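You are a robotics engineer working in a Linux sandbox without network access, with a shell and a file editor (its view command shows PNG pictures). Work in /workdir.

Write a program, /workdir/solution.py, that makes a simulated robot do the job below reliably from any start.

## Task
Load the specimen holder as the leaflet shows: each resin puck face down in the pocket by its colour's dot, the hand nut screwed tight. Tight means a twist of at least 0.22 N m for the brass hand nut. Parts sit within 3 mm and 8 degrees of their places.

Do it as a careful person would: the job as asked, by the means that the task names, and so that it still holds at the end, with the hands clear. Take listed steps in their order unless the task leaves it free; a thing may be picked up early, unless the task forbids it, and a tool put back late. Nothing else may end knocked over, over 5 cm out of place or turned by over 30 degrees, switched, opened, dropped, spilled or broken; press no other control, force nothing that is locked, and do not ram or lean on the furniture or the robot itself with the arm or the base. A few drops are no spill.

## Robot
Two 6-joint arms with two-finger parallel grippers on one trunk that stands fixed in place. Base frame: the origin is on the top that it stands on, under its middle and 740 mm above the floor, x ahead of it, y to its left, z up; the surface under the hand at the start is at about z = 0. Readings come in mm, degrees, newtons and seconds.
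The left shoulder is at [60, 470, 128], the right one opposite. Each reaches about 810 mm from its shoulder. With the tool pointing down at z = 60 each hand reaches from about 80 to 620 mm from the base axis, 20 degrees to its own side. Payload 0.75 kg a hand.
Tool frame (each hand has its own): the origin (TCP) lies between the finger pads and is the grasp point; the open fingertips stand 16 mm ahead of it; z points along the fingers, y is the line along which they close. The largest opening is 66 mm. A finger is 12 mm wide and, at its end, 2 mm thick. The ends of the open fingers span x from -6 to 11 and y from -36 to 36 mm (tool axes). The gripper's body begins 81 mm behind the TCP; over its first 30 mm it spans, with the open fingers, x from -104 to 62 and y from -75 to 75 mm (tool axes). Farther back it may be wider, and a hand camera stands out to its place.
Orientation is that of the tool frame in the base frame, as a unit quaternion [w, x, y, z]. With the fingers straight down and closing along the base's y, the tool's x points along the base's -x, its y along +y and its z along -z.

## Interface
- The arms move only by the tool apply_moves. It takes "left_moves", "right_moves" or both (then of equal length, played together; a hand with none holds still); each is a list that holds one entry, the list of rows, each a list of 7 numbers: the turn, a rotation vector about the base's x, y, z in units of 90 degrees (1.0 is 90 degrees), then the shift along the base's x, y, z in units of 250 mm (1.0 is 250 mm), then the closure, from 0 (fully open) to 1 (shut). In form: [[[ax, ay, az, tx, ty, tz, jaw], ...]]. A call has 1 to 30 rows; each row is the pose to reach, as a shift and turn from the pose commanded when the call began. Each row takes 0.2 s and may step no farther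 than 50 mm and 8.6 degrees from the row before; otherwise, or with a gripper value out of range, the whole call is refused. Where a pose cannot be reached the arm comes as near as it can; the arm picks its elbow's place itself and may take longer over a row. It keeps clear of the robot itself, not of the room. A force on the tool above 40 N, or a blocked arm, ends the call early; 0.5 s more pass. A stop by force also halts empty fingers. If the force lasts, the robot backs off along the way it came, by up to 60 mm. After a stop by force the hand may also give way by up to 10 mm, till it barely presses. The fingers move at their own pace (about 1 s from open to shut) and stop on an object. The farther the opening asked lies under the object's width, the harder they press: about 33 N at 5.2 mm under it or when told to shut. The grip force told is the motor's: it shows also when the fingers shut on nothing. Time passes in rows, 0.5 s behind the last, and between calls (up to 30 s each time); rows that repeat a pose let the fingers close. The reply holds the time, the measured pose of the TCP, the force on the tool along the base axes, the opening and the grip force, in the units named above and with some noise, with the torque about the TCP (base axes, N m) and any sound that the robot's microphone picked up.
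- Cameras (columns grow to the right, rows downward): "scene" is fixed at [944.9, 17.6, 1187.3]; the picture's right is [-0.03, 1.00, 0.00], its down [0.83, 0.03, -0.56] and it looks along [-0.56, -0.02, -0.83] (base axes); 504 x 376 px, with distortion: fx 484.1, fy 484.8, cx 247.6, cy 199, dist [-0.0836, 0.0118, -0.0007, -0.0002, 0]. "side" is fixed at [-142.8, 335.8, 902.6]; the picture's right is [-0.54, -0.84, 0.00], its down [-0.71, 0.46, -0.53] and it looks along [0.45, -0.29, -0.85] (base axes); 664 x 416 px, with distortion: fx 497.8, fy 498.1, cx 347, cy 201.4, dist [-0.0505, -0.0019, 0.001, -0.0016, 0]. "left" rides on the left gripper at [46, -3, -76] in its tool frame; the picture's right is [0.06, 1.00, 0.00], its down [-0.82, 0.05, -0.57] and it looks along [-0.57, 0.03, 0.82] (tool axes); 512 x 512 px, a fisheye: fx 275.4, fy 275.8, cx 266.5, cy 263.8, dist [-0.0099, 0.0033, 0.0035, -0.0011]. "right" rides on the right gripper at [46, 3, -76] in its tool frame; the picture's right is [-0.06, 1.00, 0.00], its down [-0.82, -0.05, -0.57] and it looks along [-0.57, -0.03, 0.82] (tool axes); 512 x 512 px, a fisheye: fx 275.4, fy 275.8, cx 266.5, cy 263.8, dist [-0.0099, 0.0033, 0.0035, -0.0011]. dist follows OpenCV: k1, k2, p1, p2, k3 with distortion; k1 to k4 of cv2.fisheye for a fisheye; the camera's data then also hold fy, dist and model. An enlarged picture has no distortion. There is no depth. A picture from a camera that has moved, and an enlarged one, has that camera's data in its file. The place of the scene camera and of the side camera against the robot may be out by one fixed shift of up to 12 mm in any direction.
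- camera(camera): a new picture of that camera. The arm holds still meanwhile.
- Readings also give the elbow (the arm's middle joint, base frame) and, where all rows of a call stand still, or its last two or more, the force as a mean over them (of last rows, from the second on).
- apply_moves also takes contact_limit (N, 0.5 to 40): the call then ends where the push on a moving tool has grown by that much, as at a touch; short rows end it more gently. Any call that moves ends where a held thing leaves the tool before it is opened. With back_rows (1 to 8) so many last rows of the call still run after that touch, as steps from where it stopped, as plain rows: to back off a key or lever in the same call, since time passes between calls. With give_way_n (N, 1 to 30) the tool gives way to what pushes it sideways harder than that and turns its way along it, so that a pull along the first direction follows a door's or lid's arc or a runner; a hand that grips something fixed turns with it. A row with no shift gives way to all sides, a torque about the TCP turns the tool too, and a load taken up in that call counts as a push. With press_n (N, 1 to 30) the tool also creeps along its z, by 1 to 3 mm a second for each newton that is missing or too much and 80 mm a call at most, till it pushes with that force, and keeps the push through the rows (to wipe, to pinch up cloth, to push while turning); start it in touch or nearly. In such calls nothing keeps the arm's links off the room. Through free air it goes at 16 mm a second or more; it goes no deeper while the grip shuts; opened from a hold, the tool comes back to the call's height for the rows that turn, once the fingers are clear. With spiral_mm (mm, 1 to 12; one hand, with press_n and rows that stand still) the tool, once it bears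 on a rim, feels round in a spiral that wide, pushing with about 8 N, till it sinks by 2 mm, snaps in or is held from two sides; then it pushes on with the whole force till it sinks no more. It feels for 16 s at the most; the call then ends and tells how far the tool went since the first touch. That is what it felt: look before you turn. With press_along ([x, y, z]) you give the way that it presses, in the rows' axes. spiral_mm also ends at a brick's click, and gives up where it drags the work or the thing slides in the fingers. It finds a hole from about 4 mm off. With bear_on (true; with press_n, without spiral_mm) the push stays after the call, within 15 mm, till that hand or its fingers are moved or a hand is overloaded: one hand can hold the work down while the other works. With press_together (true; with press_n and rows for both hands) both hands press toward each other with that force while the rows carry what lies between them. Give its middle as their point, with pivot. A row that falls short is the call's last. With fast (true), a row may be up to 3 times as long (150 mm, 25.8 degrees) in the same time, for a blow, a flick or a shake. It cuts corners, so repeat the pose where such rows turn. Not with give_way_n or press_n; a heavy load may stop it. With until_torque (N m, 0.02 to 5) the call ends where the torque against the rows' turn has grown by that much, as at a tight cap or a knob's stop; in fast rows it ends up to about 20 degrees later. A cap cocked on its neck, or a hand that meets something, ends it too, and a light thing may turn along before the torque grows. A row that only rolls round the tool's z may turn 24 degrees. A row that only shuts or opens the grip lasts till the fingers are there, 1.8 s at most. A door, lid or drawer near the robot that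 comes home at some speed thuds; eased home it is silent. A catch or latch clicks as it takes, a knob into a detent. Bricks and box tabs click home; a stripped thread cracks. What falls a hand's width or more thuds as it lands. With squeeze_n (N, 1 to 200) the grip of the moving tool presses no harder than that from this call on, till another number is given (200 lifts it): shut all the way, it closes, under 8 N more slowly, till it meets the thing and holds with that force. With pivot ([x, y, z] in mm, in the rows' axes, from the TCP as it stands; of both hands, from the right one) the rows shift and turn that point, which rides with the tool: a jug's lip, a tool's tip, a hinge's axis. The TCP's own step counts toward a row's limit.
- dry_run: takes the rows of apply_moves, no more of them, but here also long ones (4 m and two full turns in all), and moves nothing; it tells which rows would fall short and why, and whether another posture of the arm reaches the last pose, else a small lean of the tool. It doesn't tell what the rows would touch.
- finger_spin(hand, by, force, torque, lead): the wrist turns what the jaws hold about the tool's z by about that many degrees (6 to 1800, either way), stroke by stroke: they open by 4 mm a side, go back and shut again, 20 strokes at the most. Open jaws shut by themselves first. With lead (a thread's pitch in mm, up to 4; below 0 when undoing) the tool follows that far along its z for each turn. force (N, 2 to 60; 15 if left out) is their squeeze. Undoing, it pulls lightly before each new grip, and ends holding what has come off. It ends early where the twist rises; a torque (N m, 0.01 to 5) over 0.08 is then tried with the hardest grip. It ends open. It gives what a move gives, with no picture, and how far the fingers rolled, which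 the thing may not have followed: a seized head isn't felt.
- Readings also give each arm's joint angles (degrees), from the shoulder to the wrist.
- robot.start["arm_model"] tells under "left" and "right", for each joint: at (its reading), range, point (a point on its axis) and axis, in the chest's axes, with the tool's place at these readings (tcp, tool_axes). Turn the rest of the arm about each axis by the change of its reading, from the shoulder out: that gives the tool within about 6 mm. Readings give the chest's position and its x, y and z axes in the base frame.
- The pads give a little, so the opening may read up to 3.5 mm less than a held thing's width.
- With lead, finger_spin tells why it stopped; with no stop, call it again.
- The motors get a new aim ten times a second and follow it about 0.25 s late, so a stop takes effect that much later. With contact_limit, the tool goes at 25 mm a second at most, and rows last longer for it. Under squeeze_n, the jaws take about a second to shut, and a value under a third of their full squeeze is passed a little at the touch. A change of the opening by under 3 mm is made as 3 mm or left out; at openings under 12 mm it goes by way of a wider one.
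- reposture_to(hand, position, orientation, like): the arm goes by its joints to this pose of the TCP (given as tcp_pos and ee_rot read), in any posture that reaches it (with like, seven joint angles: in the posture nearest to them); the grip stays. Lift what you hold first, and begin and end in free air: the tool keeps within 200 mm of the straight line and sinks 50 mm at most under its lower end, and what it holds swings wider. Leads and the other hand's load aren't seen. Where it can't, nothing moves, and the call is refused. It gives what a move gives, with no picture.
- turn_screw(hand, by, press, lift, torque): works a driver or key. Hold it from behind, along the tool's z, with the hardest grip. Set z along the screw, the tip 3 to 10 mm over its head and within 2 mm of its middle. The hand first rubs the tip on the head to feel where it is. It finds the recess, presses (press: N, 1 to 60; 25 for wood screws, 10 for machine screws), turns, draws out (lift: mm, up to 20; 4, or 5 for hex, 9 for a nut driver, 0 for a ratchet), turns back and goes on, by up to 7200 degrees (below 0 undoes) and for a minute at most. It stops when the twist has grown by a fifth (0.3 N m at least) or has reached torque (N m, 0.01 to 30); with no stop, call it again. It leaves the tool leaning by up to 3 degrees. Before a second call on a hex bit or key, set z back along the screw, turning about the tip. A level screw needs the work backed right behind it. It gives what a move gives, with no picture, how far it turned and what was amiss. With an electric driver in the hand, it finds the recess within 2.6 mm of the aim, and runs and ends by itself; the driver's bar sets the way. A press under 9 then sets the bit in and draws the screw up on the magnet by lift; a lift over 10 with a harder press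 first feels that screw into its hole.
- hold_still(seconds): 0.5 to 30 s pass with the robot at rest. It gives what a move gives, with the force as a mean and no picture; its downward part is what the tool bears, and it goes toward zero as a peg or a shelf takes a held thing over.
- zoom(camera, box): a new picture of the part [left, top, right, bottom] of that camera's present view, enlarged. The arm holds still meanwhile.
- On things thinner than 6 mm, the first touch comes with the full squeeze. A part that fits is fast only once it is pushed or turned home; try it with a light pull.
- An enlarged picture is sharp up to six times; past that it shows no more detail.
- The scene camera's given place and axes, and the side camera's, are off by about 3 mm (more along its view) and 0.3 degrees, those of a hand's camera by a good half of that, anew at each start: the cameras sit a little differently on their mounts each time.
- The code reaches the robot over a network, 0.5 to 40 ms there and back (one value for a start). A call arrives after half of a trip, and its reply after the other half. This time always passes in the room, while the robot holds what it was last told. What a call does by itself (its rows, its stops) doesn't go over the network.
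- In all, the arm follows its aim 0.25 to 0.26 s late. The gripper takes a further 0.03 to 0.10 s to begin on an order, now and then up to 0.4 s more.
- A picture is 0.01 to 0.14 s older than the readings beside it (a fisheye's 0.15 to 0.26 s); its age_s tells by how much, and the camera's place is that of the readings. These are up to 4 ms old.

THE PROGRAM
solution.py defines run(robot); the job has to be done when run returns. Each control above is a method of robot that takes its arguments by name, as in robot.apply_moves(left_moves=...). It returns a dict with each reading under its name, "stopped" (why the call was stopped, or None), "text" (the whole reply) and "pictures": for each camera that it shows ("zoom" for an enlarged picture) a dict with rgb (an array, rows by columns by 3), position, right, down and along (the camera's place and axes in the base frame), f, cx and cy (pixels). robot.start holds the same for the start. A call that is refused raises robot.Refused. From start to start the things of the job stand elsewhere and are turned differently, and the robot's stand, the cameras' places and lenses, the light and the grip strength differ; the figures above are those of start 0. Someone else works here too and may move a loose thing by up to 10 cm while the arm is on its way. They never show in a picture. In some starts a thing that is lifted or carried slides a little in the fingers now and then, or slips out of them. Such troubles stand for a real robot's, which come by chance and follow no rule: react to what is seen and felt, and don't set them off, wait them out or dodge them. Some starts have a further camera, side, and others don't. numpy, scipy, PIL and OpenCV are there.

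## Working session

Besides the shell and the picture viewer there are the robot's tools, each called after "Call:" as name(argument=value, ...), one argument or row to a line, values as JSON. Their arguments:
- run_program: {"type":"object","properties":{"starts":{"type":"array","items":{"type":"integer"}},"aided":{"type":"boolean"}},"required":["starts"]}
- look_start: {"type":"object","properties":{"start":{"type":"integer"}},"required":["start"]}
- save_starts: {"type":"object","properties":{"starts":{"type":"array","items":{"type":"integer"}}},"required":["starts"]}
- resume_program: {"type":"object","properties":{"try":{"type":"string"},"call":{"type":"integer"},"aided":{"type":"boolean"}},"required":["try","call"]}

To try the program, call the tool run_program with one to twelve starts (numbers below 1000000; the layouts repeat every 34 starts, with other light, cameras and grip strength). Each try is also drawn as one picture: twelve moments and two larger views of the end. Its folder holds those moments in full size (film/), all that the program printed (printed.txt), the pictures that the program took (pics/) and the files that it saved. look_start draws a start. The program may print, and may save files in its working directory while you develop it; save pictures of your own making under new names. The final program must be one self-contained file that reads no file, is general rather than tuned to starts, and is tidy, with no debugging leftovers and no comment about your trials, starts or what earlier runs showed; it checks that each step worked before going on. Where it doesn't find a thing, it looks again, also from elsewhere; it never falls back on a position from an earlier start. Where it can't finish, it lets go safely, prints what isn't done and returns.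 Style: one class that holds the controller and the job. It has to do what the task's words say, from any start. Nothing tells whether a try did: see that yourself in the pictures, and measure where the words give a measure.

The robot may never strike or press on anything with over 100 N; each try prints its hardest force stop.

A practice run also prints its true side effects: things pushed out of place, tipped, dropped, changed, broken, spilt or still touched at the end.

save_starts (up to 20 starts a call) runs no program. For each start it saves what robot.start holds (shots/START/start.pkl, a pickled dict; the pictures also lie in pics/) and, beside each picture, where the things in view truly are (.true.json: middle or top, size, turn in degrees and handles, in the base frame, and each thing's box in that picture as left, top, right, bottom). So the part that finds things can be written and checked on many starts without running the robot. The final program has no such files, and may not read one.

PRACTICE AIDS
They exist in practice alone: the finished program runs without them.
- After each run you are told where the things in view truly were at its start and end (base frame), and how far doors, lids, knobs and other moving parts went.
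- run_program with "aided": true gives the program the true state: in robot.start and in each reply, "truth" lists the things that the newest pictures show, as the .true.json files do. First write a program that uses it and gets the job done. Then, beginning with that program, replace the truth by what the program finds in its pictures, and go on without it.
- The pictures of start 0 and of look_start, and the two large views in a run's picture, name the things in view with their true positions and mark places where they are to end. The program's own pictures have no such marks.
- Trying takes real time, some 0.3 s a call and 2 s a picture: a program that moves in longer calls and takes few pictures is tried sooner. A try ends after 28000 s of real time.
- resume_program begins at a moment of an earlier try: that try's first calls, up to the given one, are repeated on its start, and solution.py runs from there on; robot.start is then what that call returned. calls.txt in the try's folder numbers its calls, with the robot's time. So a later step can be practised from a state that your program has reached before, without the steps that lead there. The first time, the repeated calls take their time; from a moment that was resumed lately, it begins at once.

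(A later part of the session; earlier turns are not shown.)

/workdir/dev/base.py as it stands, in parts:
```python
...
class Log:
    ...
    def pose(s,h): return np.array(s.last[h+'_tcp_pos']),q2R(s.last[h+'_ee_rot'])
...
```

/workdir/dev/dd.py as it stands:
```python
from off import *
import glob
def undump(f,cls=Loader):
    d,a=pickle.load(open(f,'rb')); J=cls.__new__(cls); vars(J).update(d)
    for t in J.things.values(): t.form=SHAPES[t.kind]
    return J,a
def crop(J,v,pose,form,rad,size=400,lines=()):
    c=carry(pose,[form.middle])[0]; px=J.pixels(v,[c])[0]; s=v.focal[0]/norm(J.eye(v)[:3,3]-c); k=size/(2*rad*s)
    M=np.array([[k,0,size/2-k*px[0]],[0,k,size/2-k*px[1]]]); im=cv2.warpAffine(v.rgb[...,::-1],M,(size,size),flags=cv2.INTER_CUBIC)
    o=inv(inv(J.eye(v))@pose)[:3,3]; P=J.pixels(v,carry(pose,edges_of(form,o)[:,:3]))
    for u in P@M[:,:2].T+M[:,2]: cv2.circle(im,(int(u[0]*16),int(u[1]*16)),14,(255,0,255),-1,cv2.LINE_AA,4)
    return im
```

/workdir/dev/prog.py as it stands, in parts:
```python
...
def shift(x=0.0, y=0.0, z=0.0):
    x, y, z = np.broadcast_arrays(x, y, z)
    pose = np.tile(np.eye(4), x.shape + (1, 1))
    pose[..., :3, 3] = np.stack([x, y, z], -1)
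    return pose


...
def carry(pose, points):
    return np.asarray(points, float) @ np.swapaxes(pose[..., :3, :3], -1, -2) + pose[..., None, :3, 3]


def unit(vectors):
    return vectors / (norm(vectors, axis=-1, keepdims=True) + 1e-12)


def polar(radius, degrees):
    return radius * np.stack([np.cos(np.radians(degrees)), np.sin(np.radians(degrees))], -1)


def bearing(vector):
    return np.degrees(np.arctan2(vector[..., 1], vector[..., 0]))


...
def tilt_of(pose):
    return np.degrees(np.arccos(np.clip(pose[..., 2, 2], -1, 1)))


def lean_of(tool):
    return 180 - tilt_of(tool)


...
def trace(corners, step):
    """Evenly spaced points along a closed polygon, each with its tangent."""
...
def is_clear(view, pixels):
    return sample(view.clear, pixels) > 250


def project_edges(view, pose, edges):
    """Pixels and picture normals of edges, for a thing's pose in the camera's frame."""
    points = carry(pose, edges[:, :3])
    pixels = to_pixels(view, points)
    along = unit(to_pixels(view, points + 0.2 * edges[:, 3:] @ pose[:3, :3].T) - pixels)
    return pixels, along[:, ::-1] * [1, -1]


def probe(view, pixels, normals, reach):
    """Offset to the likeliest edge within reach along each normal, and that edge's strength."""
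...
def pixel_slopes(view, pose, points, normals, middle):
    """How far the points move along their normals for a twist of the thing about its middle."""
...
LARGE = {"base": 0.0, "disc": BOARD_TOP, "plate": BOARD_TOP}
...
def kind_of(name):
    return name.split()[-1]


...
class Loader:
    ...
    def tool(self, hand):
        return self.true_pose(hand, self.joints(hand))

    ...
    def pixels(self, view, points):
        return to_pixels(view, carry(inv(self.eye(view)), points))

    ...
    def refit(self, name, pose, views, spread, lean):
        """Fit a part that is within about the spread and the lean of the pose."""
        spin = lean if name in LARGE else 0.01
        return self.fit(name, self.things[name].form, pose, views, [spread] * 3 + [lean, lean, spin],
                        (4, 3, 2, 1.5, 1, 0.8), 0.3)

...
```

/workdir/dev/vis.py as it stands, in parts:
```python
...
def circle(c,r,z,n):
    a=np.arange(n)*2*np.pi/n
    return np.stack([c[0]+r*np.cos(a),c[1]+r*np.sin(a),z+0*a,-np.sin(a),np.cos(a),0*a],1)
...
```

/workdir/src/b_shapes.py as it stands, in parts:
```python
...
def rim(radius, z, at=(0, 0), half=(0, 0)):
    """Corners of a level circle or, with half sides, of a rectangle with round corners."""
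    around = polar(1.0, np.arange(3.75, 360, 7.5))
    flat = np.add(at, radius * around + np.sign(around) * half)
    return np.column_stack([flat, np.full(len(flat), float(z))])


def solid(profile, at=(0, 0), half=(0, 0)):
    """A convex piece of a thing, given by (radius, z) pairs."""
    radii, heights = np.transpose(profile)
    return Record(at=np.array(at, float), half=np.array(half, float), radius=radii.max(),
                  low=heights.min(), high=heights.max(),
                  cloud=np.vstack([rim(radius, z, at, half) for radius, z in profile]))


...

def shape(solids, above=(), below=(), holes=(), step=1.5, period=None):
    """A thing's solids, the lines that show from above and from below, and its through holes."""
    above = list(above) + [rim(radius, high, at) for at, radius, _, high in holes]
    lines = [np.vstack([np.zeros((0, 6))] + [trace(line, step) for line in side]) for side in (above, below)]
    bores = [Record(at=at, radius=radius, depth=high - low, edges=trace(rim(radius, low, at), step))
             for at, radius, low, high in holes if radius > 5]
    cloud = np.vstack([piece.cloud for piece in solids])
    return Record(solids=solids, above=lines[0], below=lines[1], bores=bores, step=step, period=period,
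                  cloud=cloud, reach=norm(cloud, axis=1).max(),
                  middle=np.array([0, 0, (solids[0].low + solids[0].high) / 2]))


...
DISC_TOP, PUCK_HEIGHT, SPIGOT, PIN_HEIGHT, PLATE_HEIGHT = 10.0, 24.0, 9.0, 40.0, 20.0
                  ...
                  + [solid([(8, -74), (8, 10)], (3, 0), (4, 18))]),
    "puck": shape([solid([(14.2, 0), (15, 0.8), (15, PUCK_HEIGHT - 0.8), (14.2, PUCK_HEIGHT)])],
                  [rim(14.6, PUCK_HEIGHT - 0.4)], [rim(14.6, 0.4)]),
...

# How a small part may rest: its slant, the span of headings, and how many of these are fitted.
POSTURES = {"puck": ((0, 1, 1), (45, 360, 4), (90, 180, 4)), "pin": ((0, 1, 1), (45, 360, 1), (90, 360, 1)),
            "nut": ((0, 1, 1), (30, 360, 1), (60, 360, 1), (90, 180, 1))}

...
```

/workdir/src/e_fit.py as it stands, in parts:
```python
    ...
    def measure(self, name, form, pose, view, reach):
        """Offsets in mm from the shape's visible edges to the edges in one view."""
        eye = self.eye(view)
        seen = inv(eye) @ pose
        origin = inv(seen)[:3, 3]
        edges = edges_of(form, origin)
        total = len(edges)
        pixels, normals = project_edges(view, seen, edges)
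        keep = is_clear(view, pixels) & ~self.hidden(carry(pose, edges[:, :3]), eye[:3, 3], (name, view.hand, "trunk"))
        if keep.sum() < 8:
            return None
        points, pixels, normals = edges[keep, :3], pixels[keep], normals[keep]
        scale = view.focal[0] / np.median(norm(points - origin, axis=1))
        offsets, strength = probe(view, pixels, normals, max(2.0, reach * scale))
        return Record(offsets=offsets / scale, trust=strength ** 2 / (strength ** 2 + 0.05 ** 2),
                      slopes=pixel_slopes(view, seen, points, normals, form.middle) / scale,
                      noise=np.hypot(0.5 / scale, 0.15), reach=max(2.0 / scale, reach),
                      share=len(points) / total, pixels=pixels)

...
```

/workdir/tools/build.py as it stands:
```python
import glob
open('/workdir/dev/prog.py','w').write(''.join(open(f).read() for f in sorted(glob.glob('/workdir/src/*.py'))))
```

View /workdir/v/a.png

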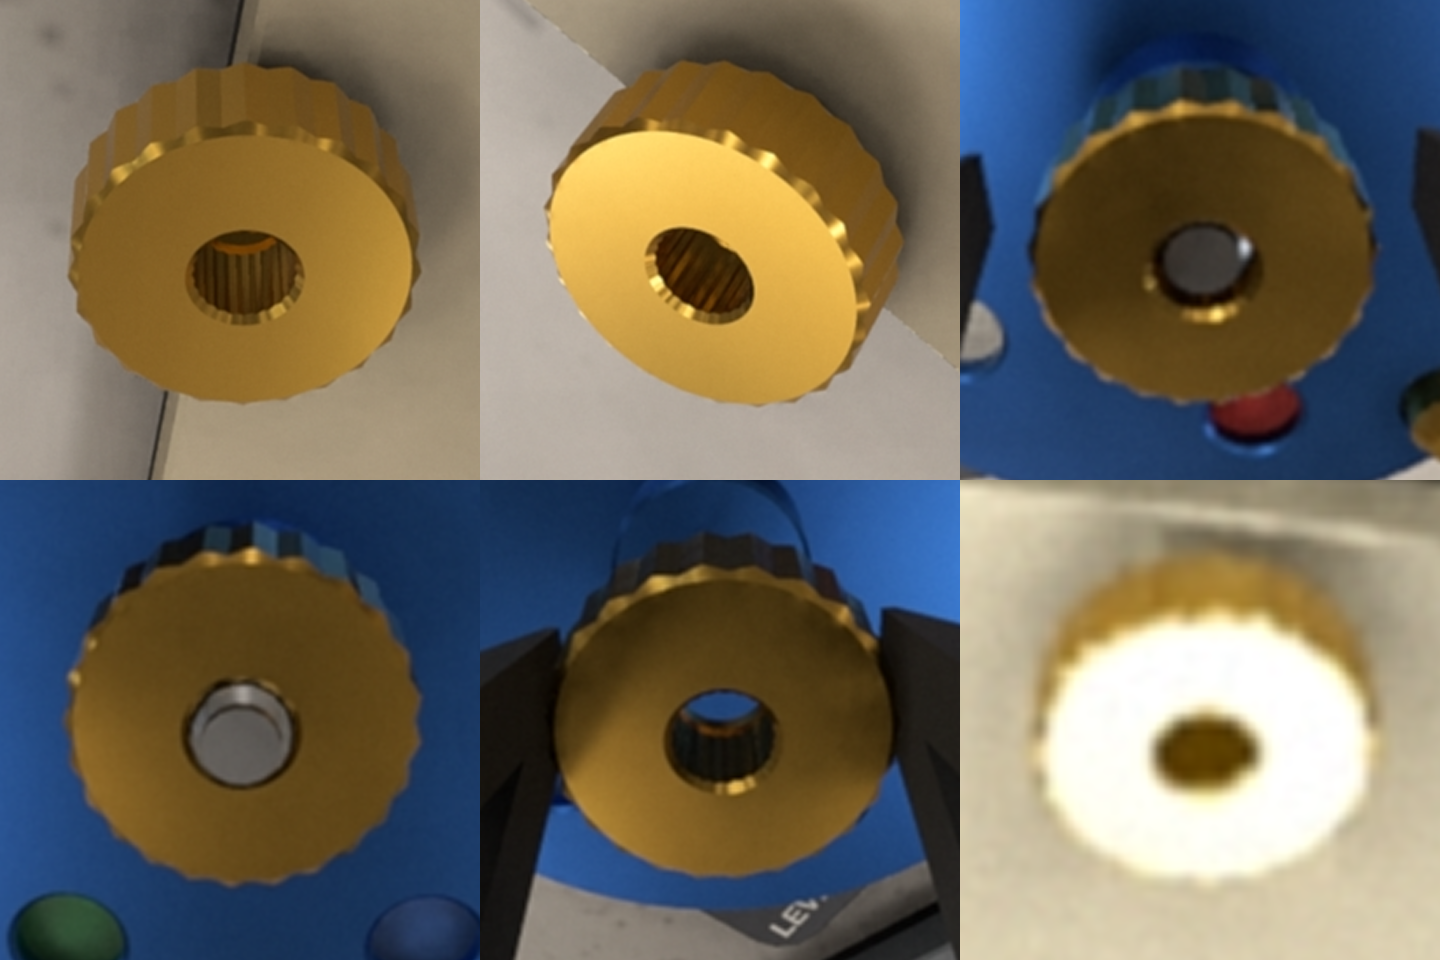

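```bash
cd /workdir; cat dev/dims.py | head -70; ls runs/01[345]_*/st/*_exam.pkl | wc -l; for r in 3 5 8 13; do echo == $r; grep -E "examine|SETBACK|confirm .* False" runs/015_start$r/dbg.txt | cut -c1-140; done
```

```text
from off import *
import prog
Z=[(0,0)]
M={'disc':dict(out=[Z,79.8,9.5,'all'],foot=[Z,80,0.3,'near'],hub=[Z,14.7,22.6,'all'],hubfoot=[Z,15,10,'near'],bore=[Z,5.5,22.5,'all'],pock=[POCKETS,15.6,9.5,'all'],pockb=[POCKETS,15.5,0.3,'thru'],dot=[DOTS,4.7,10.1,'all'],pin=[PIN_HOLES,4.4,9.5,'all'],dow=[[DOWEL],3.5,9.5,'all']),
 'plate':dict(out=[Z,76,5,'far'],foot=[Z,76,0.3,'near'],hub=[Z,14.7,19.6,'all'],hubfoot=[Z,15,6,'near'],bore=[Z,5.5,19.5,'all'],pock=[POCKETS,8,5,'all'],pockb=[POCKETS,8,0.3,'thru'],pin=[PIN_HOLES,7,5,'all'],pinb=[PIN_HOLES,7,0.3,'thru']),
 'base':dict(out=[Z,12,10,'far'],foot=[Z,12,0,'near'],top=[Z,4,75,'all'],dtop=[[DOWEL],1.3,28,'all'])}
def pts(kind,eye):
    out=[]
    for k,(n,(ats,r,z,vis)) in enumerate(M[kind].items()):
        for at in ats:
            half=(73,73) if kind=='base' and n in('out','foot') else (0,0)
            E=trace(rim(r,z,at,half),1.5 if r<20 and half[0]==0 else 3); nr=np.c_[E[:,4],-E[:,3],0*E[:,0]]; d=unit(eye-E[:,:3]); f=(d*nr).sum(1)
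            if vis=='near': m=f>.15
            elif vis=='far': m=f<0.0
            elif vis=='thru':
                top=M[kind][n[:-1]]; m=norm((E[:,:3]+d*((top[2]-z)/d[:,2:3]))[:,:2]-at,axis=1)<top[1]-1
            else: m=np.ones(len(E),bool)
            if kind!='base' and n not in('hub','bore','hubfoot'): m&=~behind(Record(solids=SHAPES[kind].solids[1:]),E[:,:3],eye,0.8)
            if kind=='base' and n in('out','foot'): m&=~behind(Record(solids=SHAPES[kind].solids[1:]),E[:,:3],eye,2)
            out.append(np.c_[E,nr,np.full(len(E),k),np.tile(unit(np.r_[at,0.]),(len(E),1))][m])
    return np.vstack(out)
D=[]
for run in ('009_start7','009_start8','009_start33'):
    J,V=load(run); S=[]; F=[v for v in V if v.fisheye is not None]
    for v in F:
        new=[s for n in LARGE for s in [J.sight(n,v,True)] if s]; S+=new
        if new: J.calibrate(S)
    T={t['name']:t for t in truth(int(run.split('start')[1])%34)}
    for n,k in (('base','levelling plate'),('disc','silver pocket disc'),('plate','blue pressure plate')):
        p=J.things[n].pose; a=T[k]['yaw']-yaw_of(p); p=p@turn('z',a-wrap(a,SHAPES[n].period))
        for v in V:
            if v.focal[0]>700: continue
            if norm(J.eye(v)[:3,3]-p[:3,3])>(300 if n!='base' else 330): continue
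            f=J.fit(n,SHAPES[n],p,[v],[5,5,5,1,1,1],(4,3,2,1.5,1,1),.01)
            if f.share>.6 and f.quality>.55: D.append([n,v,inv(J.eye(v))@f.pose])
pickle.dump(D,open('/workdir/v/dims.pkl','wb'))
for kind in M:
    DD=[d for d in D if d[0]==kind]; K=len(M[kind]); print(kind,len(DD))
    for reach in (2,1.5,1.2,1,1,.8,.8):
        H=np.zeros((3*K,3*K)); b=np.zeros(3*K); keep=[]
        for d in DD:
            _,v,T=d; eye=inv(T)[:3,3]; E=pts(kind,eye); px,nn=project_edges(v,T,E[:,:6]); m=is_clear(v,px); E,px,nn=E[m],px[m],nn[m]
            sc=v.focal[0]/norm(eye); o,s=probe(v,px,nn,max(2,reach*sc)); A=pixel_slopes(v,T,E[:,:3],nn,np.zeros(3)); B=np.zeros((len(E),3*K)); k=E[:,9].astype(int); i=np.arange(len(E))
            B[i,3*k]=(A[:,:3]*E[:,6:9]).sum(1); B[i,3*k+1]=A[:,2]; B[i,3*k+2]=(A[:,:3]*E[:,10:13]).sum(1)
            w=s**2/(s**2+.05**2)/(1+(o/max(1,reach*sc/2))**2)**2
            Hi=inv((A.T*w)@A+np.eye(6)*1e-3); AB=(A.T*w)@B; Ao=(A.T*w)@o
            H+=(B.T*w)@B-AB.T@Hi@AB; b+=(B.T*w)@o-AB.T@Hi@Ao; keep.append((Hi,AB,Ao))
        P=np.ones(3*K); names=list(M[kind]); P[3*1]=1e7; P[3*1+1]=1e7; P[2::3]=1e7
        x=np.linalg.solve(H+np.diag(P),b)
        for d,(Hi,AB,Ao) in zip(DD,keep): d[2]=d[2]@from_twist(Hi@(Ao-AB@x))
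        for k,n in enumerate(names): M[kind][n][1]+=x[3*k]; M[kind][n][2]+=x[3*k+1]
    P[2::3]=1; x=np.linalg.solve(H+np.diag(P),b)
    for k,(n,m) in enumerate(M[kind].items()): print('  ',n,'r %.2f z %.2f dR %.2f'%(m[1],m[2],x[3*k+2]))
    ims=[]
    for _,v,T in [d for d in DD if d[1].fisheye is None][:4]:
        im=cv2.resize(v.rgb[...,::-1],None,fx=2,fy=2,interpolation=cv2.INTER_CUBIC); px,_=project_edges(v,T,pts(kind,inv(T)[:3,3])[:,:6])
        for u in (px[is_clear(v,px)]+.5)*2-.5: im[int(round(u[1])),int(round(u[0]))]=(0,0,255)
        ims.append(im[100:800,100:900])
    mont(ims,f'/workdir/v/{kind}.png',2,1)
63
== 3
[94 t182 cpu34] examine green puck m0.80 q0.80 [ 0.  -1.3  1. ] T2 face 1.0
[138 t244 cpu36] examine blue puck m0.82 q0.82 [-0.5  0.6  0.3] T2 face 1.1
[180 t295 cpu38] examine white puck m0.76 q0.81 [-0.4  0.6 -0.1] T2 face 1.0
[223 t345 cpu40] examine red puck m0.84 q0.84 [-0.5  0.8  0.1] T2 face 1.1
[272 t403 cpu43] examine black puck m0.30 q0.34 [ 1.3 -1.7 -0.5] T100 face 0.1
[279 t419 cpu44] examine black puck m0.87 q0.87 [1.  1.  3.8] T3 face 1.7
[347 t486 cpu46] examine yellow puck m0.86 q0.86 [ 0.7 -0.5 -0. ] T2 face 1.1
[390 t536 cpu48] examine second pin m0.97 q0.97 [-0.1 -0.1  0.6] T0 
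[430 t578 cpu49] confirm second pin False
[434 t585 cpu49] examine second pin m0.93 q0.93 [-0.6  0.9 -0.6] T0 
[477 t637 cpu50] examine third pin m0.97 q0.97 [ 0.5 -0.3 -0.2] T0 
[518 t688 cpu52] examine first pin m0.97 q0.97 [ 0.7 -0.3  0.3] T0 
[556 t730 cpu53] confirm first pin False
[561 t745 cpu53] examine first pin m0.93 q0.93 [-1.1 -0.1 -1.7] T0 
[597 t784 cpu54] confirm first pin False
[601 t790 cpu55] examine first pin m0.93 q0.93 [-0.1 -0.1  0.3] T0 
[691 t904 cpu58] examine nut m0.38 q0.63 [-1.1  0.2  0.7] T1 
[698 t921 cpu58] examine nut m0.89 q0.89 [0.9 1.1 2. ] T2 
== 5
[97 t194 cpu34] examine blue puck m0.84 q0.84 [-0.6  0.5 -0.3] T89 face 0.5
[138 t256 cpu41] examine blue puck m0.83 q0.83 [ 0.5  3.  -2.5] T2 face 1.7
[180 t312 cpu43] examine yellow puck m0.62 q0.62 [ 0.9 -0.8 -1.5] T2 face 1.0
[227 t365 cpu45] examine green puck m0.81 q0.81 [-1.  -0.7 -0.2] T2 face 1.1
[271 t422 cpu49] examine red puck m0.83 q0.83 [ 0.5  0.4 -0.5] T2 face 1.1
[312 t470 cpu51] examine white puck m0.72 q0.81 [ 0.2 -0.6 -0.4] T2 face 1.0
[362 t534 cpu53] examine black puck m-0.31 q0.25 [-9.5 -9.3 -9.9] T45 face 0.5
[369 t550 cpu54] examine black puck m0.10 q0.35 [-3.1 -2.6 -3.6] T48 face 1.4
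[369 t550 cpu54] examine black puck m0.17 q0.32 [ 1.9 -7.4  1.5] T173 face 1.2
[369 t550 cpu55] examine black puck m0.16 q0.31 [ 1.6 -0.3  3.6] T94 face 0.1
[369 t550 cpu55] SETBACK it is not to be seen
[373 t557 cpu55] examine black puck m-0.23 q0.09 [-10.6  -8.5  -6.4] T52 face 1.1
[379 t568 cpu56] examine black puck m0.81 q0.81 [-2.6 -3.8  3.6] T5 face 1.5
[423 t622 cpu58] examine third pin m0.85 q0.87 [-0.4 -0.3  0.7] T90 
[467 t684 cpu59] examine second pin m0.96 q0.96 [ 0.2 -0.9  0.2] T0 
[512 t736 cpu61] examine first pin m0.97 q0.97 [-0.2 -0.4  1. ] T0 
[549 t776 cpu62] confirm first pin False
[554 t792 cpu62] examine first pin m0.96 q0.96 [-1.1  0.8 -0.5] T0 
[645 t909 cpu65] examine nut m0.42 q0.42 [ 1.7  1.8 -3.1] T4 
[651 t922 cpu66] examine nut m0.27 q0.30 [ 3.7  2.8 -5. ] T176 
[651 t922 cpu66] SETBACK it is not to be seen
== 8
[96 t187 cpu35] examine red puck m0.81 q0.81 [0.  0.5 0.7] T2 face 1.1
[138 t234 cpu37] examine blue puck m0.82 q0.82 [-0.2 -0.   0.6] T2 face 1.1
[180 t287 cpu40] examine yellow puck m0.88 q0.88 [ 0.5 -0.5  0.1] T2 face 1.0
[251 t359 cpu43] examine green puck m0.83 q0.83 [-0.2 -0.4  0.2] T2 face 1.1
[297 t413 cpu46] examine black puck m0.85 q0.85 [ 0.9 -0.3 -0.9] T2 face 1.0
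[341 t465 cpu48] examine white puck m0.78 q0.78 [0.6 0.5 0.2] T2 face 1.0
[382 t519 cpu50] examine second pin m0.88 q0.91 [-0.2  0.7  0.6] T0 
[422 t566 cpu51] examine first pin m0.96 q0.96 [-0.2  0.5  1. ] T0 
[469 t621 cpu52] examine third pin m0.97 q0.97 [ 0.5 -0.1  0. ] T0 
[560 t741 cpu56] examine nut m0.73 q0.73 [-0.2  0.5  1.3] T0 
[603 t1038 cpu57] confirm nut False
== 13
[96 t183 cpu39] examine red puck m0.82 q0.82 [-0.7  0.4  0.3] T2 face 1.1
[136 t233 cpu41] examine green puck m0.80 q0.80 [-0.6  1.2  0. ] T2 face 1.1
[206 t312 cpu44] examine blue puck m0.81 q0.81 [-0.6 -0.1 -0. ] T2 face 1.1
[254 t365 cpu46] examine white puck m0.81 q0.81 [-0.7  0.2  0.8] T2 face 1.0
[297 t420 cpu48] examine yellow puck m0.87 q0.87 [ 1. -0. -0.] T2 face 1.1
[338 t468 cpu50] examine black puck m0.00 q0.20 [  9.  -10.1   6.8] T43 face 1.0
[345 t484 cpu51] examine black puck m0.16 q0.41 [-8.6  0.9 -2.9] T133 face 1.2
[345 t484 cpu51] examine black puck m0.02 q0.19 [-2.1 -4.3  2.4] T32 face 0.4
[345 t484 cpu51] SETBACK it is not to be seen
[349 t490 cpu52] examine black puck m0.00 q0.12 [4.3 5.8 7.5] T3 face 0.9
[355 t501 cpu53] examine black puck m0.49 q0.51 [ 4.1 -1.8  3.5] T84 face 0.3
[355 t501 cpu53] examine black puck m0.10 q0.30 [-8.1 -4.5  9.3] T127 face 0.6
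[355 t501 cpu53] examine black puck m0.11 q0.29 [-6.  -6.3 10.4] T125 face 0.6
[355 t501 cpu54] examine black puck m0.39 q0.48 [ 0.3 -6.9  6.4] T44 face 0.0
[355 t501 cpu54] SETBACK it is not to be seen
[359 t508 cpu54] examine black puck m-0.06 q0.14 [ 3.2 -5.   0.4] T45 face 0.5
[366 t523 cpu55] examine black puck m0.27 q0.39 [ 1.  -1.2 -0.3] T138 face 1.2
[366 t523 cpu56] examine black puck m0.04 q0.21 [-2.2 -8.4 -4.8] T90 face 0.9
[366 t523 cpu56] SETBACK it is not to be seen
```

```bash
cd /workdir/dev; cat > t12.py <<'E'
from dd import *
import sys
rows=[]
for f in sys.argv[1:]:
    J,a=undump('/workdir/runs/'+f+'_exam.pkl'); name,kind,colour,seed,views=a; ims=[]
    for v in views:
        px=J.pixels(v,[seed])[0]; s=v.focal[0]/norm(J.eye(v)[:3,3]-seed); size=260; k=size/(2*45*s)
        M=np.array([[k,0,size/2-k*px[0]],[0,k,size/2-k*px[1]]]); ims.append(cv2.warpAffine(v.rgb[...,::-1],M,(size,size),flags=cv2.INTER_CUBIC))
    rows+=ims
while len(rows)%6: rows.append(rows[0]*0)
cv2.imwrite('/workdir/v/a.png',np.vstack([np.hstack(rows[i:i+6]) for i in range(0,len(rows),6)]))
E
python3 t12.py 015_start3/st/0272 015_start5/st/0362 015_start13/st/0338 015_start5/st/0369 015_start13/st/0345 015_start5/st/0645 015_start5/st/0651 015_start13/st/0355
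```

```text
(no output)
```

View /workdir/v/a.png

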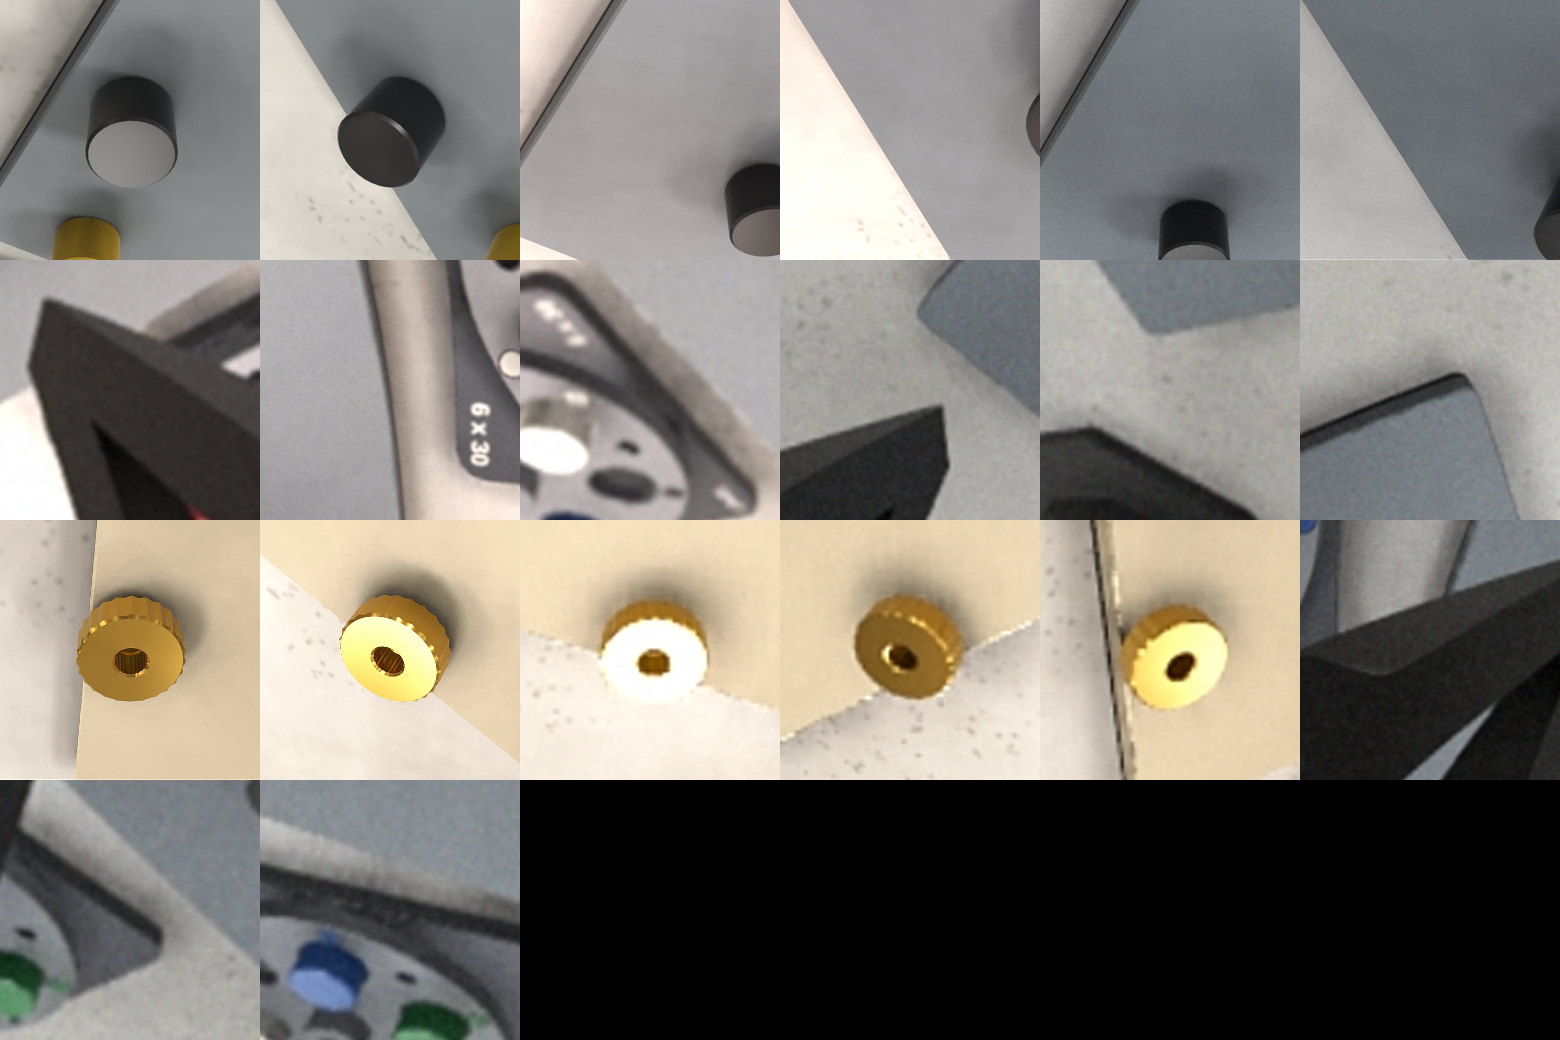

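```bash
cd /workdir/dev; cat > dims2.py <<'E'
from dd import *
# lines: r,z,visibility
M={'puck':dict(face=[13.9,24,'all'],sh=[15,22.9,'near'],foot=[15,1.1,'near']),
   'nut':dict(face=[16.8,16,'all'],sh=[17.7,14.9,'near'],foot=[17.7,4.5,'near'],mouth=[6,16,'all'],bore=[5.2,15.2,'far']),
   'pin':dict(face=[3.5,40,'all'],sh=[6,35,'near'],foot=[6,9.3,'near'])}
def pts(kind,eye):
    out=[]
    for k,(n,(r,z,vis)) in enumerate(M[kind].items()):
        E=trace(rim(r,z),.7); nr=np.c_[E[:,4],-E[:,3],0*E[:,0]]; d=unit(eye-E[:,:3]); f=(d*nr).sum(1)
        m=f>.15 if vis=='near' else f<-.15 if vis=='far' else np.ones(len(E),bool)
        out.append(np.c_[E,nr,np.full(len(E),k)][m])
    # side silhouettes
    R=M[kind]['foot'][0]; a=bearing(eye); b=np.degrees(np.arccos(R/norm(eye[:2]))); 
    for s in (-1,1):
        u=polar(1,a+s*b); zz=np.arange(M[kind]['foot'][1]+1,M[kind]['sh'][1]-1,.7)
        out.append(np.array([[*(R*u),z,0,0,1,*u,0,list(M[kind]).index('foot')] for z in zz]))
    return np.vstack(out)
D={k:[] for k in M}
for f in sorted(glob.glob('/workdir/runs/01[56]_*/st/*_exam.pkl')):
    J,a=undump(f); name,kind,colour,seed,views=a
    if views[0].fisheye is not None or tilt_of(J.things[name].pose)>10: continue
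    p=J.things[name].pose; p=shift(*p[:3,3])
    r=J.fit(name,SHAPES[kind],p,views,[3,3,3,.1,.1,.01],(4,3,2,1.5,1),.3)
    if r.quality>.55: D[kind].append([J,views,r.pose])
for kind in M:
    DD=D[kind]; K=len(M[kind]); print(kind,len(DD))
    for reach in (1,.8,.6,.5,.5,.5,.5):
        H=np.zeros((2*K,2*K)); b=np.zeros(2*K); keep=[]
        for d in DD:
            J,views,P=d
            if len(d)==3 and not isinstance(P,list): d[2]=P=[P.copy() for v in views]
            AA=[];BB=[];oo=[];ww=[]
            for j,v in enumerate(views):
                T=inv(J.eye(v))@P[j]; eye=inv(T)[:3,3]; E=pts(kind,eye); px,nn=project_edges(v,T,E[:,:6]); m=is_clear(v,px); E,px,nn=E[m],px[m],nn[m]
                sc=v.focal[0]/norm(eye); o,s=probe(v,px,nn,max(2,reach*sc)); A=pixel_slopes(v,T,E[:,:3],nn,np.zeros(3))[:,:3]; B=np.zeros((len(E),2*K)); k=E[:,9].astype(int); i=np.arange(len(E))
                B[i,2*k]=(A*E[:,6:9]).sum(1); B[i,2*k+1]=A[:,2]
                w=s**2/(s**2+.05**2)/(1+(o/max(1,reach*sc/2))**2)**2
                # free across the ray only
                ray=unit(eye); Q=np.linalg.svd(ray[None])[2][1:].T; A=A@Q
                Hi=inv((A.T*w)@A+np.eye(2)*1e-3); AB=(A.T*w)@B; Ao=(A.T*w)@o
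                H+=(B.T*w)@B-AB.T@Hi@AB; b+=(B.T*w)@o-AB.T@Hi@Ao; keep.append((P,j,Q,Hi,AB,Ao))
        W=np.ones(2*K); W[1]=1e7
        x=np.linalg.solve(H+np.diag(W),b)
        for P,j,Q,Hi,AB,Ao in keep: P[j]=P[j]@shift(*Q@Hi@(Ao-AB@x))
        for k,n in enumerate(M[kind]): M[kind][n][0]+=x[2*k]; M[kind][n][1]+=x[2*k+1]
    for n,m in M[kind].items(): print('  ',n,'r %.2f z %.2f'%(m[0],m[1]))
    ims=[]
    for J,views,P in DD[::max(1,len(DD)//3)][:3]:
        v=views[0]; c=carry(P[0],[SHAPES[kind].middle])[0]; px=J.pixels(v,[c])[0]; s=v.focal[0]/norm(J.eye(v)[:3,3]-c); size=480; k=size/(2*24*s)
        A=np.array([[k,0,size/2-k*px[0]],[0,k,size/2-k*px[1]]]); im=cv2.warpAffine(v.rgb[...,::-1],A,(size,size),flags=cv2.INTER_CUBIC)
        T=inv(J.eye(v))@P[0]; q,_=project_edges(v,T,pts(kind,inv(T)[:3,3])[::2,:6])
        for u in q@A[:,:2].T+A[:,2]: cv2.circle(im,(int(u[0]*16),int(u[1]*16)),14,(255,0,255),-1,cv2.LINE_AA,4)
        ims.append(im)
    while len(ims)<3: ims.append(ims[0]*0)
    D[kind]=np.hstack(ims)
cv2.imwrite('/workdir/v/a.png',np.vstack(list(D.values())))
E
python3 dims2.py
```

```text
puck 21
   face r 14.07 z 24.00
   sh r 15.10 z 22.99
   foot r 14.95 z 0.66
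nut 4
   face r 17.32 z 16.00
   sh r 17.96 z 14.89
   foot r 18.32 z 5.10
   mouth r 6.18 z 16.01
   bore r 5.38 z 15.14
pin 12
   face r 3.53 z 40.00
   sh r 6.19 z 35.19
   foot r 5.94 z 8.86
```

View /workdir/v/a.png

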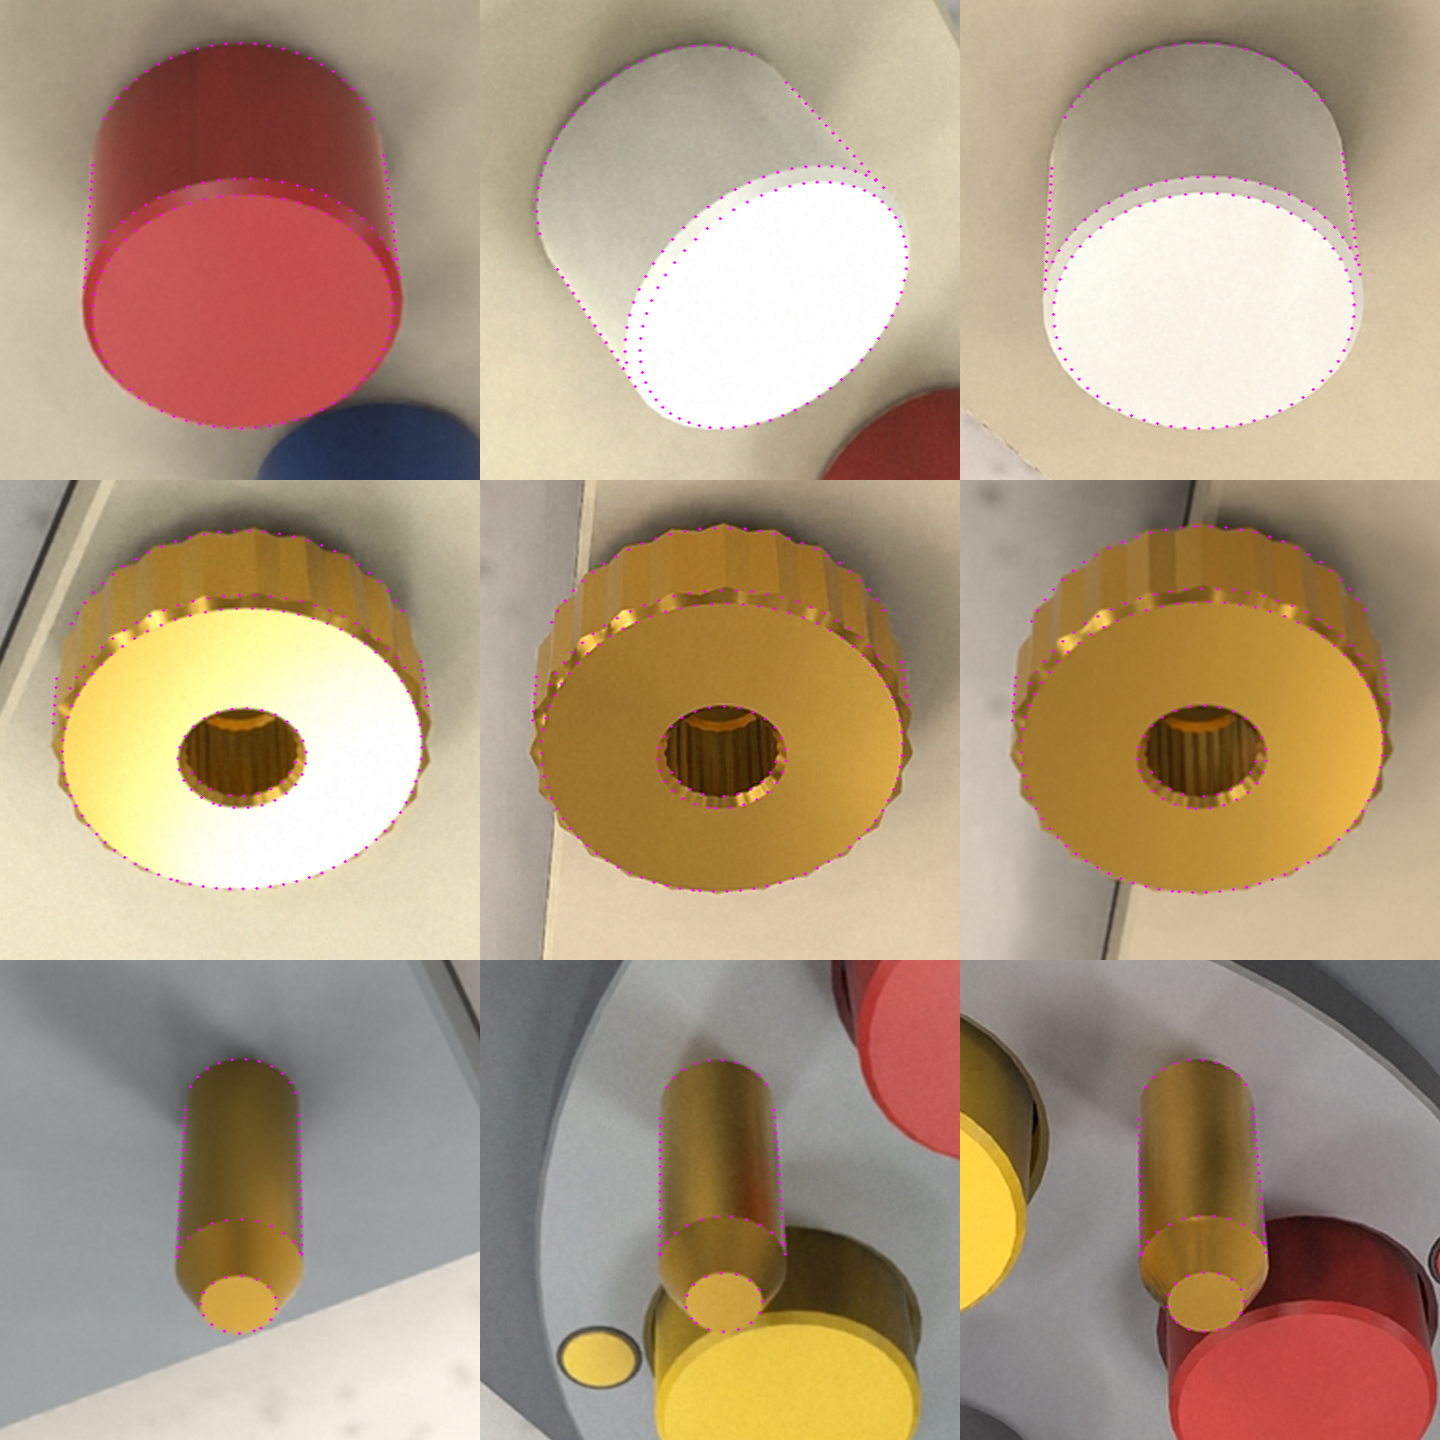

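```bash
cd /workdir; mkdir -p v/src_ctx4; cp src/*.py v/src_ctx4/; python3 - <<'E'
p='src/b_shapes.py'; s=open(p).read()
a=s.index('    "puck": shape('); b=s.index('}\n\n# How a small part')
s=s[:a]+'''    "puck": shape([solid([(14.1, 0), (15, 0.8), (15, PUCK_HEIGHT - 1), (14, PUCK_HEIGHT)])],
                  [rim(14, PUCK_HEIGHT), rim(15, PUCK_HEIGHT - 1)], [rim(14.1, 0), rim(15, 0.8)]),
    "pin": shape([solid([(6, SPIGOT), (6, 35.1), (3.5, PIN_HEIGHT)]), solid([(2.8, 0), (3.9, 1.5), (3.9, SPIGOT)])],
                 [rim(3.5, PIN_HEIGHT)], step=1),
    "nut": shape([solid([(17.3, 4), (18.1, 5), (18.1, 14.9), (17.3, 16)]), solid([(13, 0), (13, 4)])],
                 [rim(17.3, 16), rim(6.1, 16)], [rim(13, 0), rim(6.1, 0)], roughness=0.35),
'''+s[b:]
s=s.replace("step=1.5, period=None):","step=1.5, period=None, roughness=0.17):").replace("step=step, period=period,\n                  cloud=cloud, reach","step=step, period=period,\n                  roughness=roughness, cloud=cloud, reach")
open(p,'w').write(s)
p='src/e_fit.py'; s=open(p).read()
s=s.replace("np.hypot(0.5 / scale, 0.15)","np.hypot(0.5 / scale, form.roughness)")
open(p,'w').write(s)
E
python3 tools/build.py; cd dev; cat > t13.py <<'E'
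from dd import *
for f in sorted(glob.glob('/workdir/runs/01[56]_*/st/*_refit.pkl')):
    J,a=undump(f); name,pose,views,sp,lean=a
    if name in LARGE: continue
    r=J.refit(*a); what='pick' if sp==1 else 'hand' if any(m.held for m in J.arms.values()) else 'conf'
    print(kind_of(name),what,f[18:-10],'q%.2f sh%.2f'%(r.quality,r.share),r.pose[:3,3]-pose[:3,3],'T%.1f'%tilt_of(r.pose),'lean %.0f'%lean_of(J.tool(views[0].hand)))
E
python3 t13.py | sort > /tmp/o.txt; grep -E "^(nut|pin)" /tmp/o.txt | cut -c1-90; grep -c puck /tmp/o.txt; grep puck /tmp/o.txt | awk 'NR%4==0' | cut -c1-90
```

```text
nut conf start3/st/0745 q0.75 sh1.00 [-0.58 -0.2   0.01] T0.1 lean 3
nut conf start8/st/0595 q0.83 sh1.00 [ 0.55 -0.22  0.55] T0.8 lean 3
nut conf start8/st/0603 q0.78 sh1.00 [-0.52 -1.28  3.52] T1.1 lean 5
nut conf start8/st/0611 q0.83 sh1.00 [ 0.29 -0.1   0.94] T1.1 lean 2
nut conf start8/st/0625 q0.75 sh1.00 [ 0.02 -0.16  0.76] T0.6 lean 1
nut conf start8/st/0649 q0.76 sh1.00 [-0.45 -0.15  0.2 ] T0.1 lean 3
nut hand start3/st/0718 q0.97 sh0.61 [-0.26 -0.8  -1.02] T2.4 lean 1
nut hand start8/st/0578 q0.95 sh0.61 [ 0.15  0.4  -0.54] T0.8 lean 0
nut hand start8/st/0579 q0.96 sh0.61 [-0.28 -0.08 -0.54] T1.1 lean 1
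nut pick start3/st/0700 q0.91 sh1.00 [0.78 0.53 0.52] T2.1 lean 2
nut pick start8/st/0562 q0.89 sh1.00 [0.16 0.1  0.36] T0.3 lean 0
nut pick start8/st/0562 q0.91 sh1.00 [0.01 0.13 0.09] T0.5 lean 1
pin conf start3/st/0430 q0.78 sh0.94 [ 1.23 -2.11 -0.52] T2.7 lean 0
pin conf start3/st/0473 q0.80 sh0.93 [ 1.2  -1.62 -0.51] T2.9 lean 1
pin conf start3/st/0514 q0.95 sh0.74 [-0.65 -0.89 -1.21] T0.5 lean 10
pin conf start3/st/0556 q0.94 sh0.72 [ 0.14 -2.44 -1.12] T1.7 lean 19
pin conf start3/st/0597 q0.81 sh0.77 [ 1.44  1.55 -1.09] T2.3 lean 0
pin conf start3/st/0638 q0.65 sh0.78 [ 0.85  1.14 -0.81] T1.1 lean 1
pin conf start5/st/0463 q0.93 sh0.77 [-0.17 -1.33 -0.15] T0.3 lean 50
pin conf start5/st/0508 q0.82 sh0.93 [ 1.79 -2.41 -0.37] T3.2 lean 0
pin conf start5/st/0549 q0.85 sh0.91 [ 1.01 -2.13 -0.24] T2.1 lean 5
pin conf start5/st/0591 q0.78 sh0.92 [ 0.8   0.89 -0.6 ] T1.4 lean 0
pin conf start8/st/0418 q0.74 sh0.76 [ 1.24 -0.93 -0.77] T1.2 lean 0
pin conf start8/st/0465 q0.98 sh0.89 [ 0.2  -0.55 -0.61] T0.0 lean 14
pin conf start8/st/0507 q0.95 sh0.88 [ 0.65 -1.65 -0.77] T0.4 lean 19
pin hand start3/st/0408 q0.84 sh0.30 [-1.2  -0.24  0.69] T2.2 lean 0
pin hand start3/st/0415 q0.86 sh0.29 [ 0.38 -1.83 -0.55] T2.0 lean 2
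pin hand start3/st/0451 q0.99 sh0.21 [ 0.28 -1.27  0.39] T0.8 lean 1
pin hand start3/st/0460 q0.95 sh0.22 [ 0.07 -0.11  0.07] T0.1 lean 1
pin hand start3/st/0496 q0.85 sh0.35 [ 0.51 -1.39  1.03] T0.5 lean 9
pin hand start3/st/0503 q0.87 sh0.35 [-0.12  0.3  -0.21] T0.3 lean 10
pin hand start3/st/0536 q0.82 sh0.46 [ 0.   -0.35  1.04] T0.3 lean 20
pin hand start3/st/0543 q0.93 sh0.50 [-0.23 -0.17  0.36] T0.2 lean 19
pin hand start3/st/0578 q0.91 sh0.25 [-0.18 -0.46  0.07] T0.6 lean 1
pin hand start3/st/0586 q0.89 sh0.28 [-0.12 -0.09  0.01] T0.6 lean 1
pin hand start3/st/0619 q0.80 sh0.29 [ 0.23 -0.37 -0.28] T0.6 lean 1
pin hand start3/st/0627 q0.90 sh0.29 [ 0.06 -0.3  -0.48] T0.2 lean 0
pin hand start5/st/0443 q0.84 sh0.59 [-0.73 -0.32 -0.33] T1.0 lean 50
pin hand start5/st/0450 q0.85 sh0.59 [ 0.11  0.06 -0.07] T0.5 lean 50
pin hand start5/st/0486 q0.92 sh0.23 [-0.57 -0.37  1.26] T2.0 lean 1
pin hand start5/st/0494 q0.97 sh0.22 [ 0.72 -0.22 -0.17] T0.7 lean 1
pin hand start5/st/0531 q0.78 sh0.31 [-0.51 -0.9   0.65] T0.7 lean 5
pin hand start5/st/0538 q0.82 sh0.31 [-0.02  0.04 -0.26] T0.6 lean 5
pin hand start5/st/0572 q0.92 sh0.24 [0.09 0.35 0.59] T0.9 lean 1
pin hand start5/st/0580 q0.92 sh0.23 [ 0.08 -0.23  0.14] T0.4 lean 0
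pin hand start8/st/0400 q0.87 sh0.28 [ 0.99  1.61 -0.05] T0.9 lean 0
pin hand start8/st/0407 q0.90 sh0.29 [ 0.12  0.08 -0.17] T0.1 lean 1
pin hand start8/st/0440 q0.85 sh0.43 [1.22 0.59 0.24] T1.0 lean 14
pin hand start8/st/0447 q0.87 sh0.42 [-0.24  0.21  0.42] T0.1 lean 14
pin hand start8/st/0487 q0.89 sh0.45 [0.83 1.38 0.2 ] T0.9 lean 20
pin hand start8/st/0492 q0.92 sh0.45 [-0.08  0.08  0.41] T0.3 lean 19
pin pick start3/st/0392 q0.86 sh0.91 [-0.23  0.49 -0.01] T0.1 lean 0
pin pick start3/st/0436 q0.77 sh0.92 [-0.29  0.9  -0.47] T0.1 lean 0
pin pick start3/st/0479 q0.93 sh0.89 [-0.03  0.17 -0.39] T0.1 lean 10
pin pick start3/st/0520 q0.95 sh0.86 [-0.35  0.14 -0.04] T0.2 lean 20
pin pick start3/st/0563 q0.76 sh0.75 [ 0.66 -0.27 -0.35] T0.2 lean 1
pin pick start3/st/0603 q0.82 sh0.92 [ 0.54  0.47 -0.3 ] T0.0 lean 1
pin pick start5/st/0426 q0.86 sh1.00 [-1.3   0.72 -1.46] T89.7 lean 40
pin pick start5/st/0469 q0.83 sh0.77 [-0.42  0.76 -0.48] T0.2 lean 1
pin pick start5/st/0514 q0.88 sh0.90 [ 0.06  0.39 -0.09] T0.3 lean 5
pin pick start5/st/0556 q0.91 sh0.76 [-0.39 -0.14 -0.84] T0.2 lean 0
pin pick start8/st/0384 q0.83 sh1.00 [ 0.24 -0.09  0.03] T0.1 lean 0
pin pick start8/st/0424 q0.95 sh0.88 [ 0.07 -0.   -0.52] T0.1 lean 15
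pin pick start8/st/0471 q0.96 sh0.87 [-0.3   0.67  0.22] T0.2 lean 20
96
puck conf start13/st/0292 q0.78 sh0.84 [-0.14  0.18  0.12] T0.4 lean 0
puck conf start3/st/0219 q0.76 sh0.83 [-0.29 -0.52  0.15] T0.4 lean 1
puck conf start5/st/0175 q0.84 sh0.83 [-0.68  0.13  0.26] T0.4 lean 15
puck conf start5/st/0357 q0.87 sh0.83 [ 0.55  0.57 -0.  ] T0.6 lean 9
puck conf start8/st/0247 q0.87 sh0.83 [0.02 0.36 0.39] T0.2 lean 16
puck hand start13/st/0114 q0.94 sh0.53 [-0.07  0.35 -2.67] T0.8 lean 0
puck hand start13/st/0184 q0.80 sh0.53 [ 0.15 -0.31 -0.85] T1.0 lean 8
puck hand start13/st/0280 q0.90 sh0.52 [ 0.1  -0.03  0.52] T1.9 lean 0
puck hand start3/st/0120 q0.82 sh0.56 [0.28 0.1  1.15] T2.0 lean 4
puck hand start3/st/0207 q0.89 sh0.50 [-0.11 -0.21  1.15] T1.9 lean 1
puck hand start3/st/0308 q0.76 sh0.58 [ 0.19  0.28 -0.59] T1.6 lean 4
puck hand start5/st/0156 q0.87 sh0.54 [ 0.32 -0.64  0.88] T1.6 lean 14
puck hand start5/st/0245 q0.93 sh0.55 [-0.84  0.38  0.28] T1.9 lean 20
puck hand start5/st/0331 q0.89 sh0.52 [ 0.59 -0.23 -0.18] T1.2 lean 10
puck hand start8/st/0114 q0.90 sh0.52 [ 0.38  0.02 -1.07] T2.0 lean 1
puck hand start8/st/0198 q0.97 sh0.54 [1.65 0.56 0.84] T1.6 lean 15
puck hand start8/st/0281 q0.97 sh0.54 [ 0.5  -0.06 -0.49] T1.7 lean 23
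puck hand start8/st/0366 q0.84 sh0.52 [-0.25 -0.05  0.74] T1.8 lean 10
puck pick start13/st/0256 q0.68 sh1.00 [-0.09 -0.31  0.34] T1.6 lean 2
puck pick start3/st/0182 q0.65 sh1.00 [-0.14 -0.06  0.73] T1.7 lean 2
puck pick start5/st/0099 q0.98 sh1.00 [ 0.17  0.65 -0.17] T88.9 lean 24
puck pick start5/st/0273 q0.68 sh1.00 [-0.51 -0.52  0.6 ] T1.6 lean 5
puck pick start8/st/0140 q0.81 sh1.00 [0.48 0.13 0.2 ] T1.4 lean 17
puck pick start8/st/0343 q0.62 sh1.00 [-0.7   0.07  0.69] T1.6 lean 8
```

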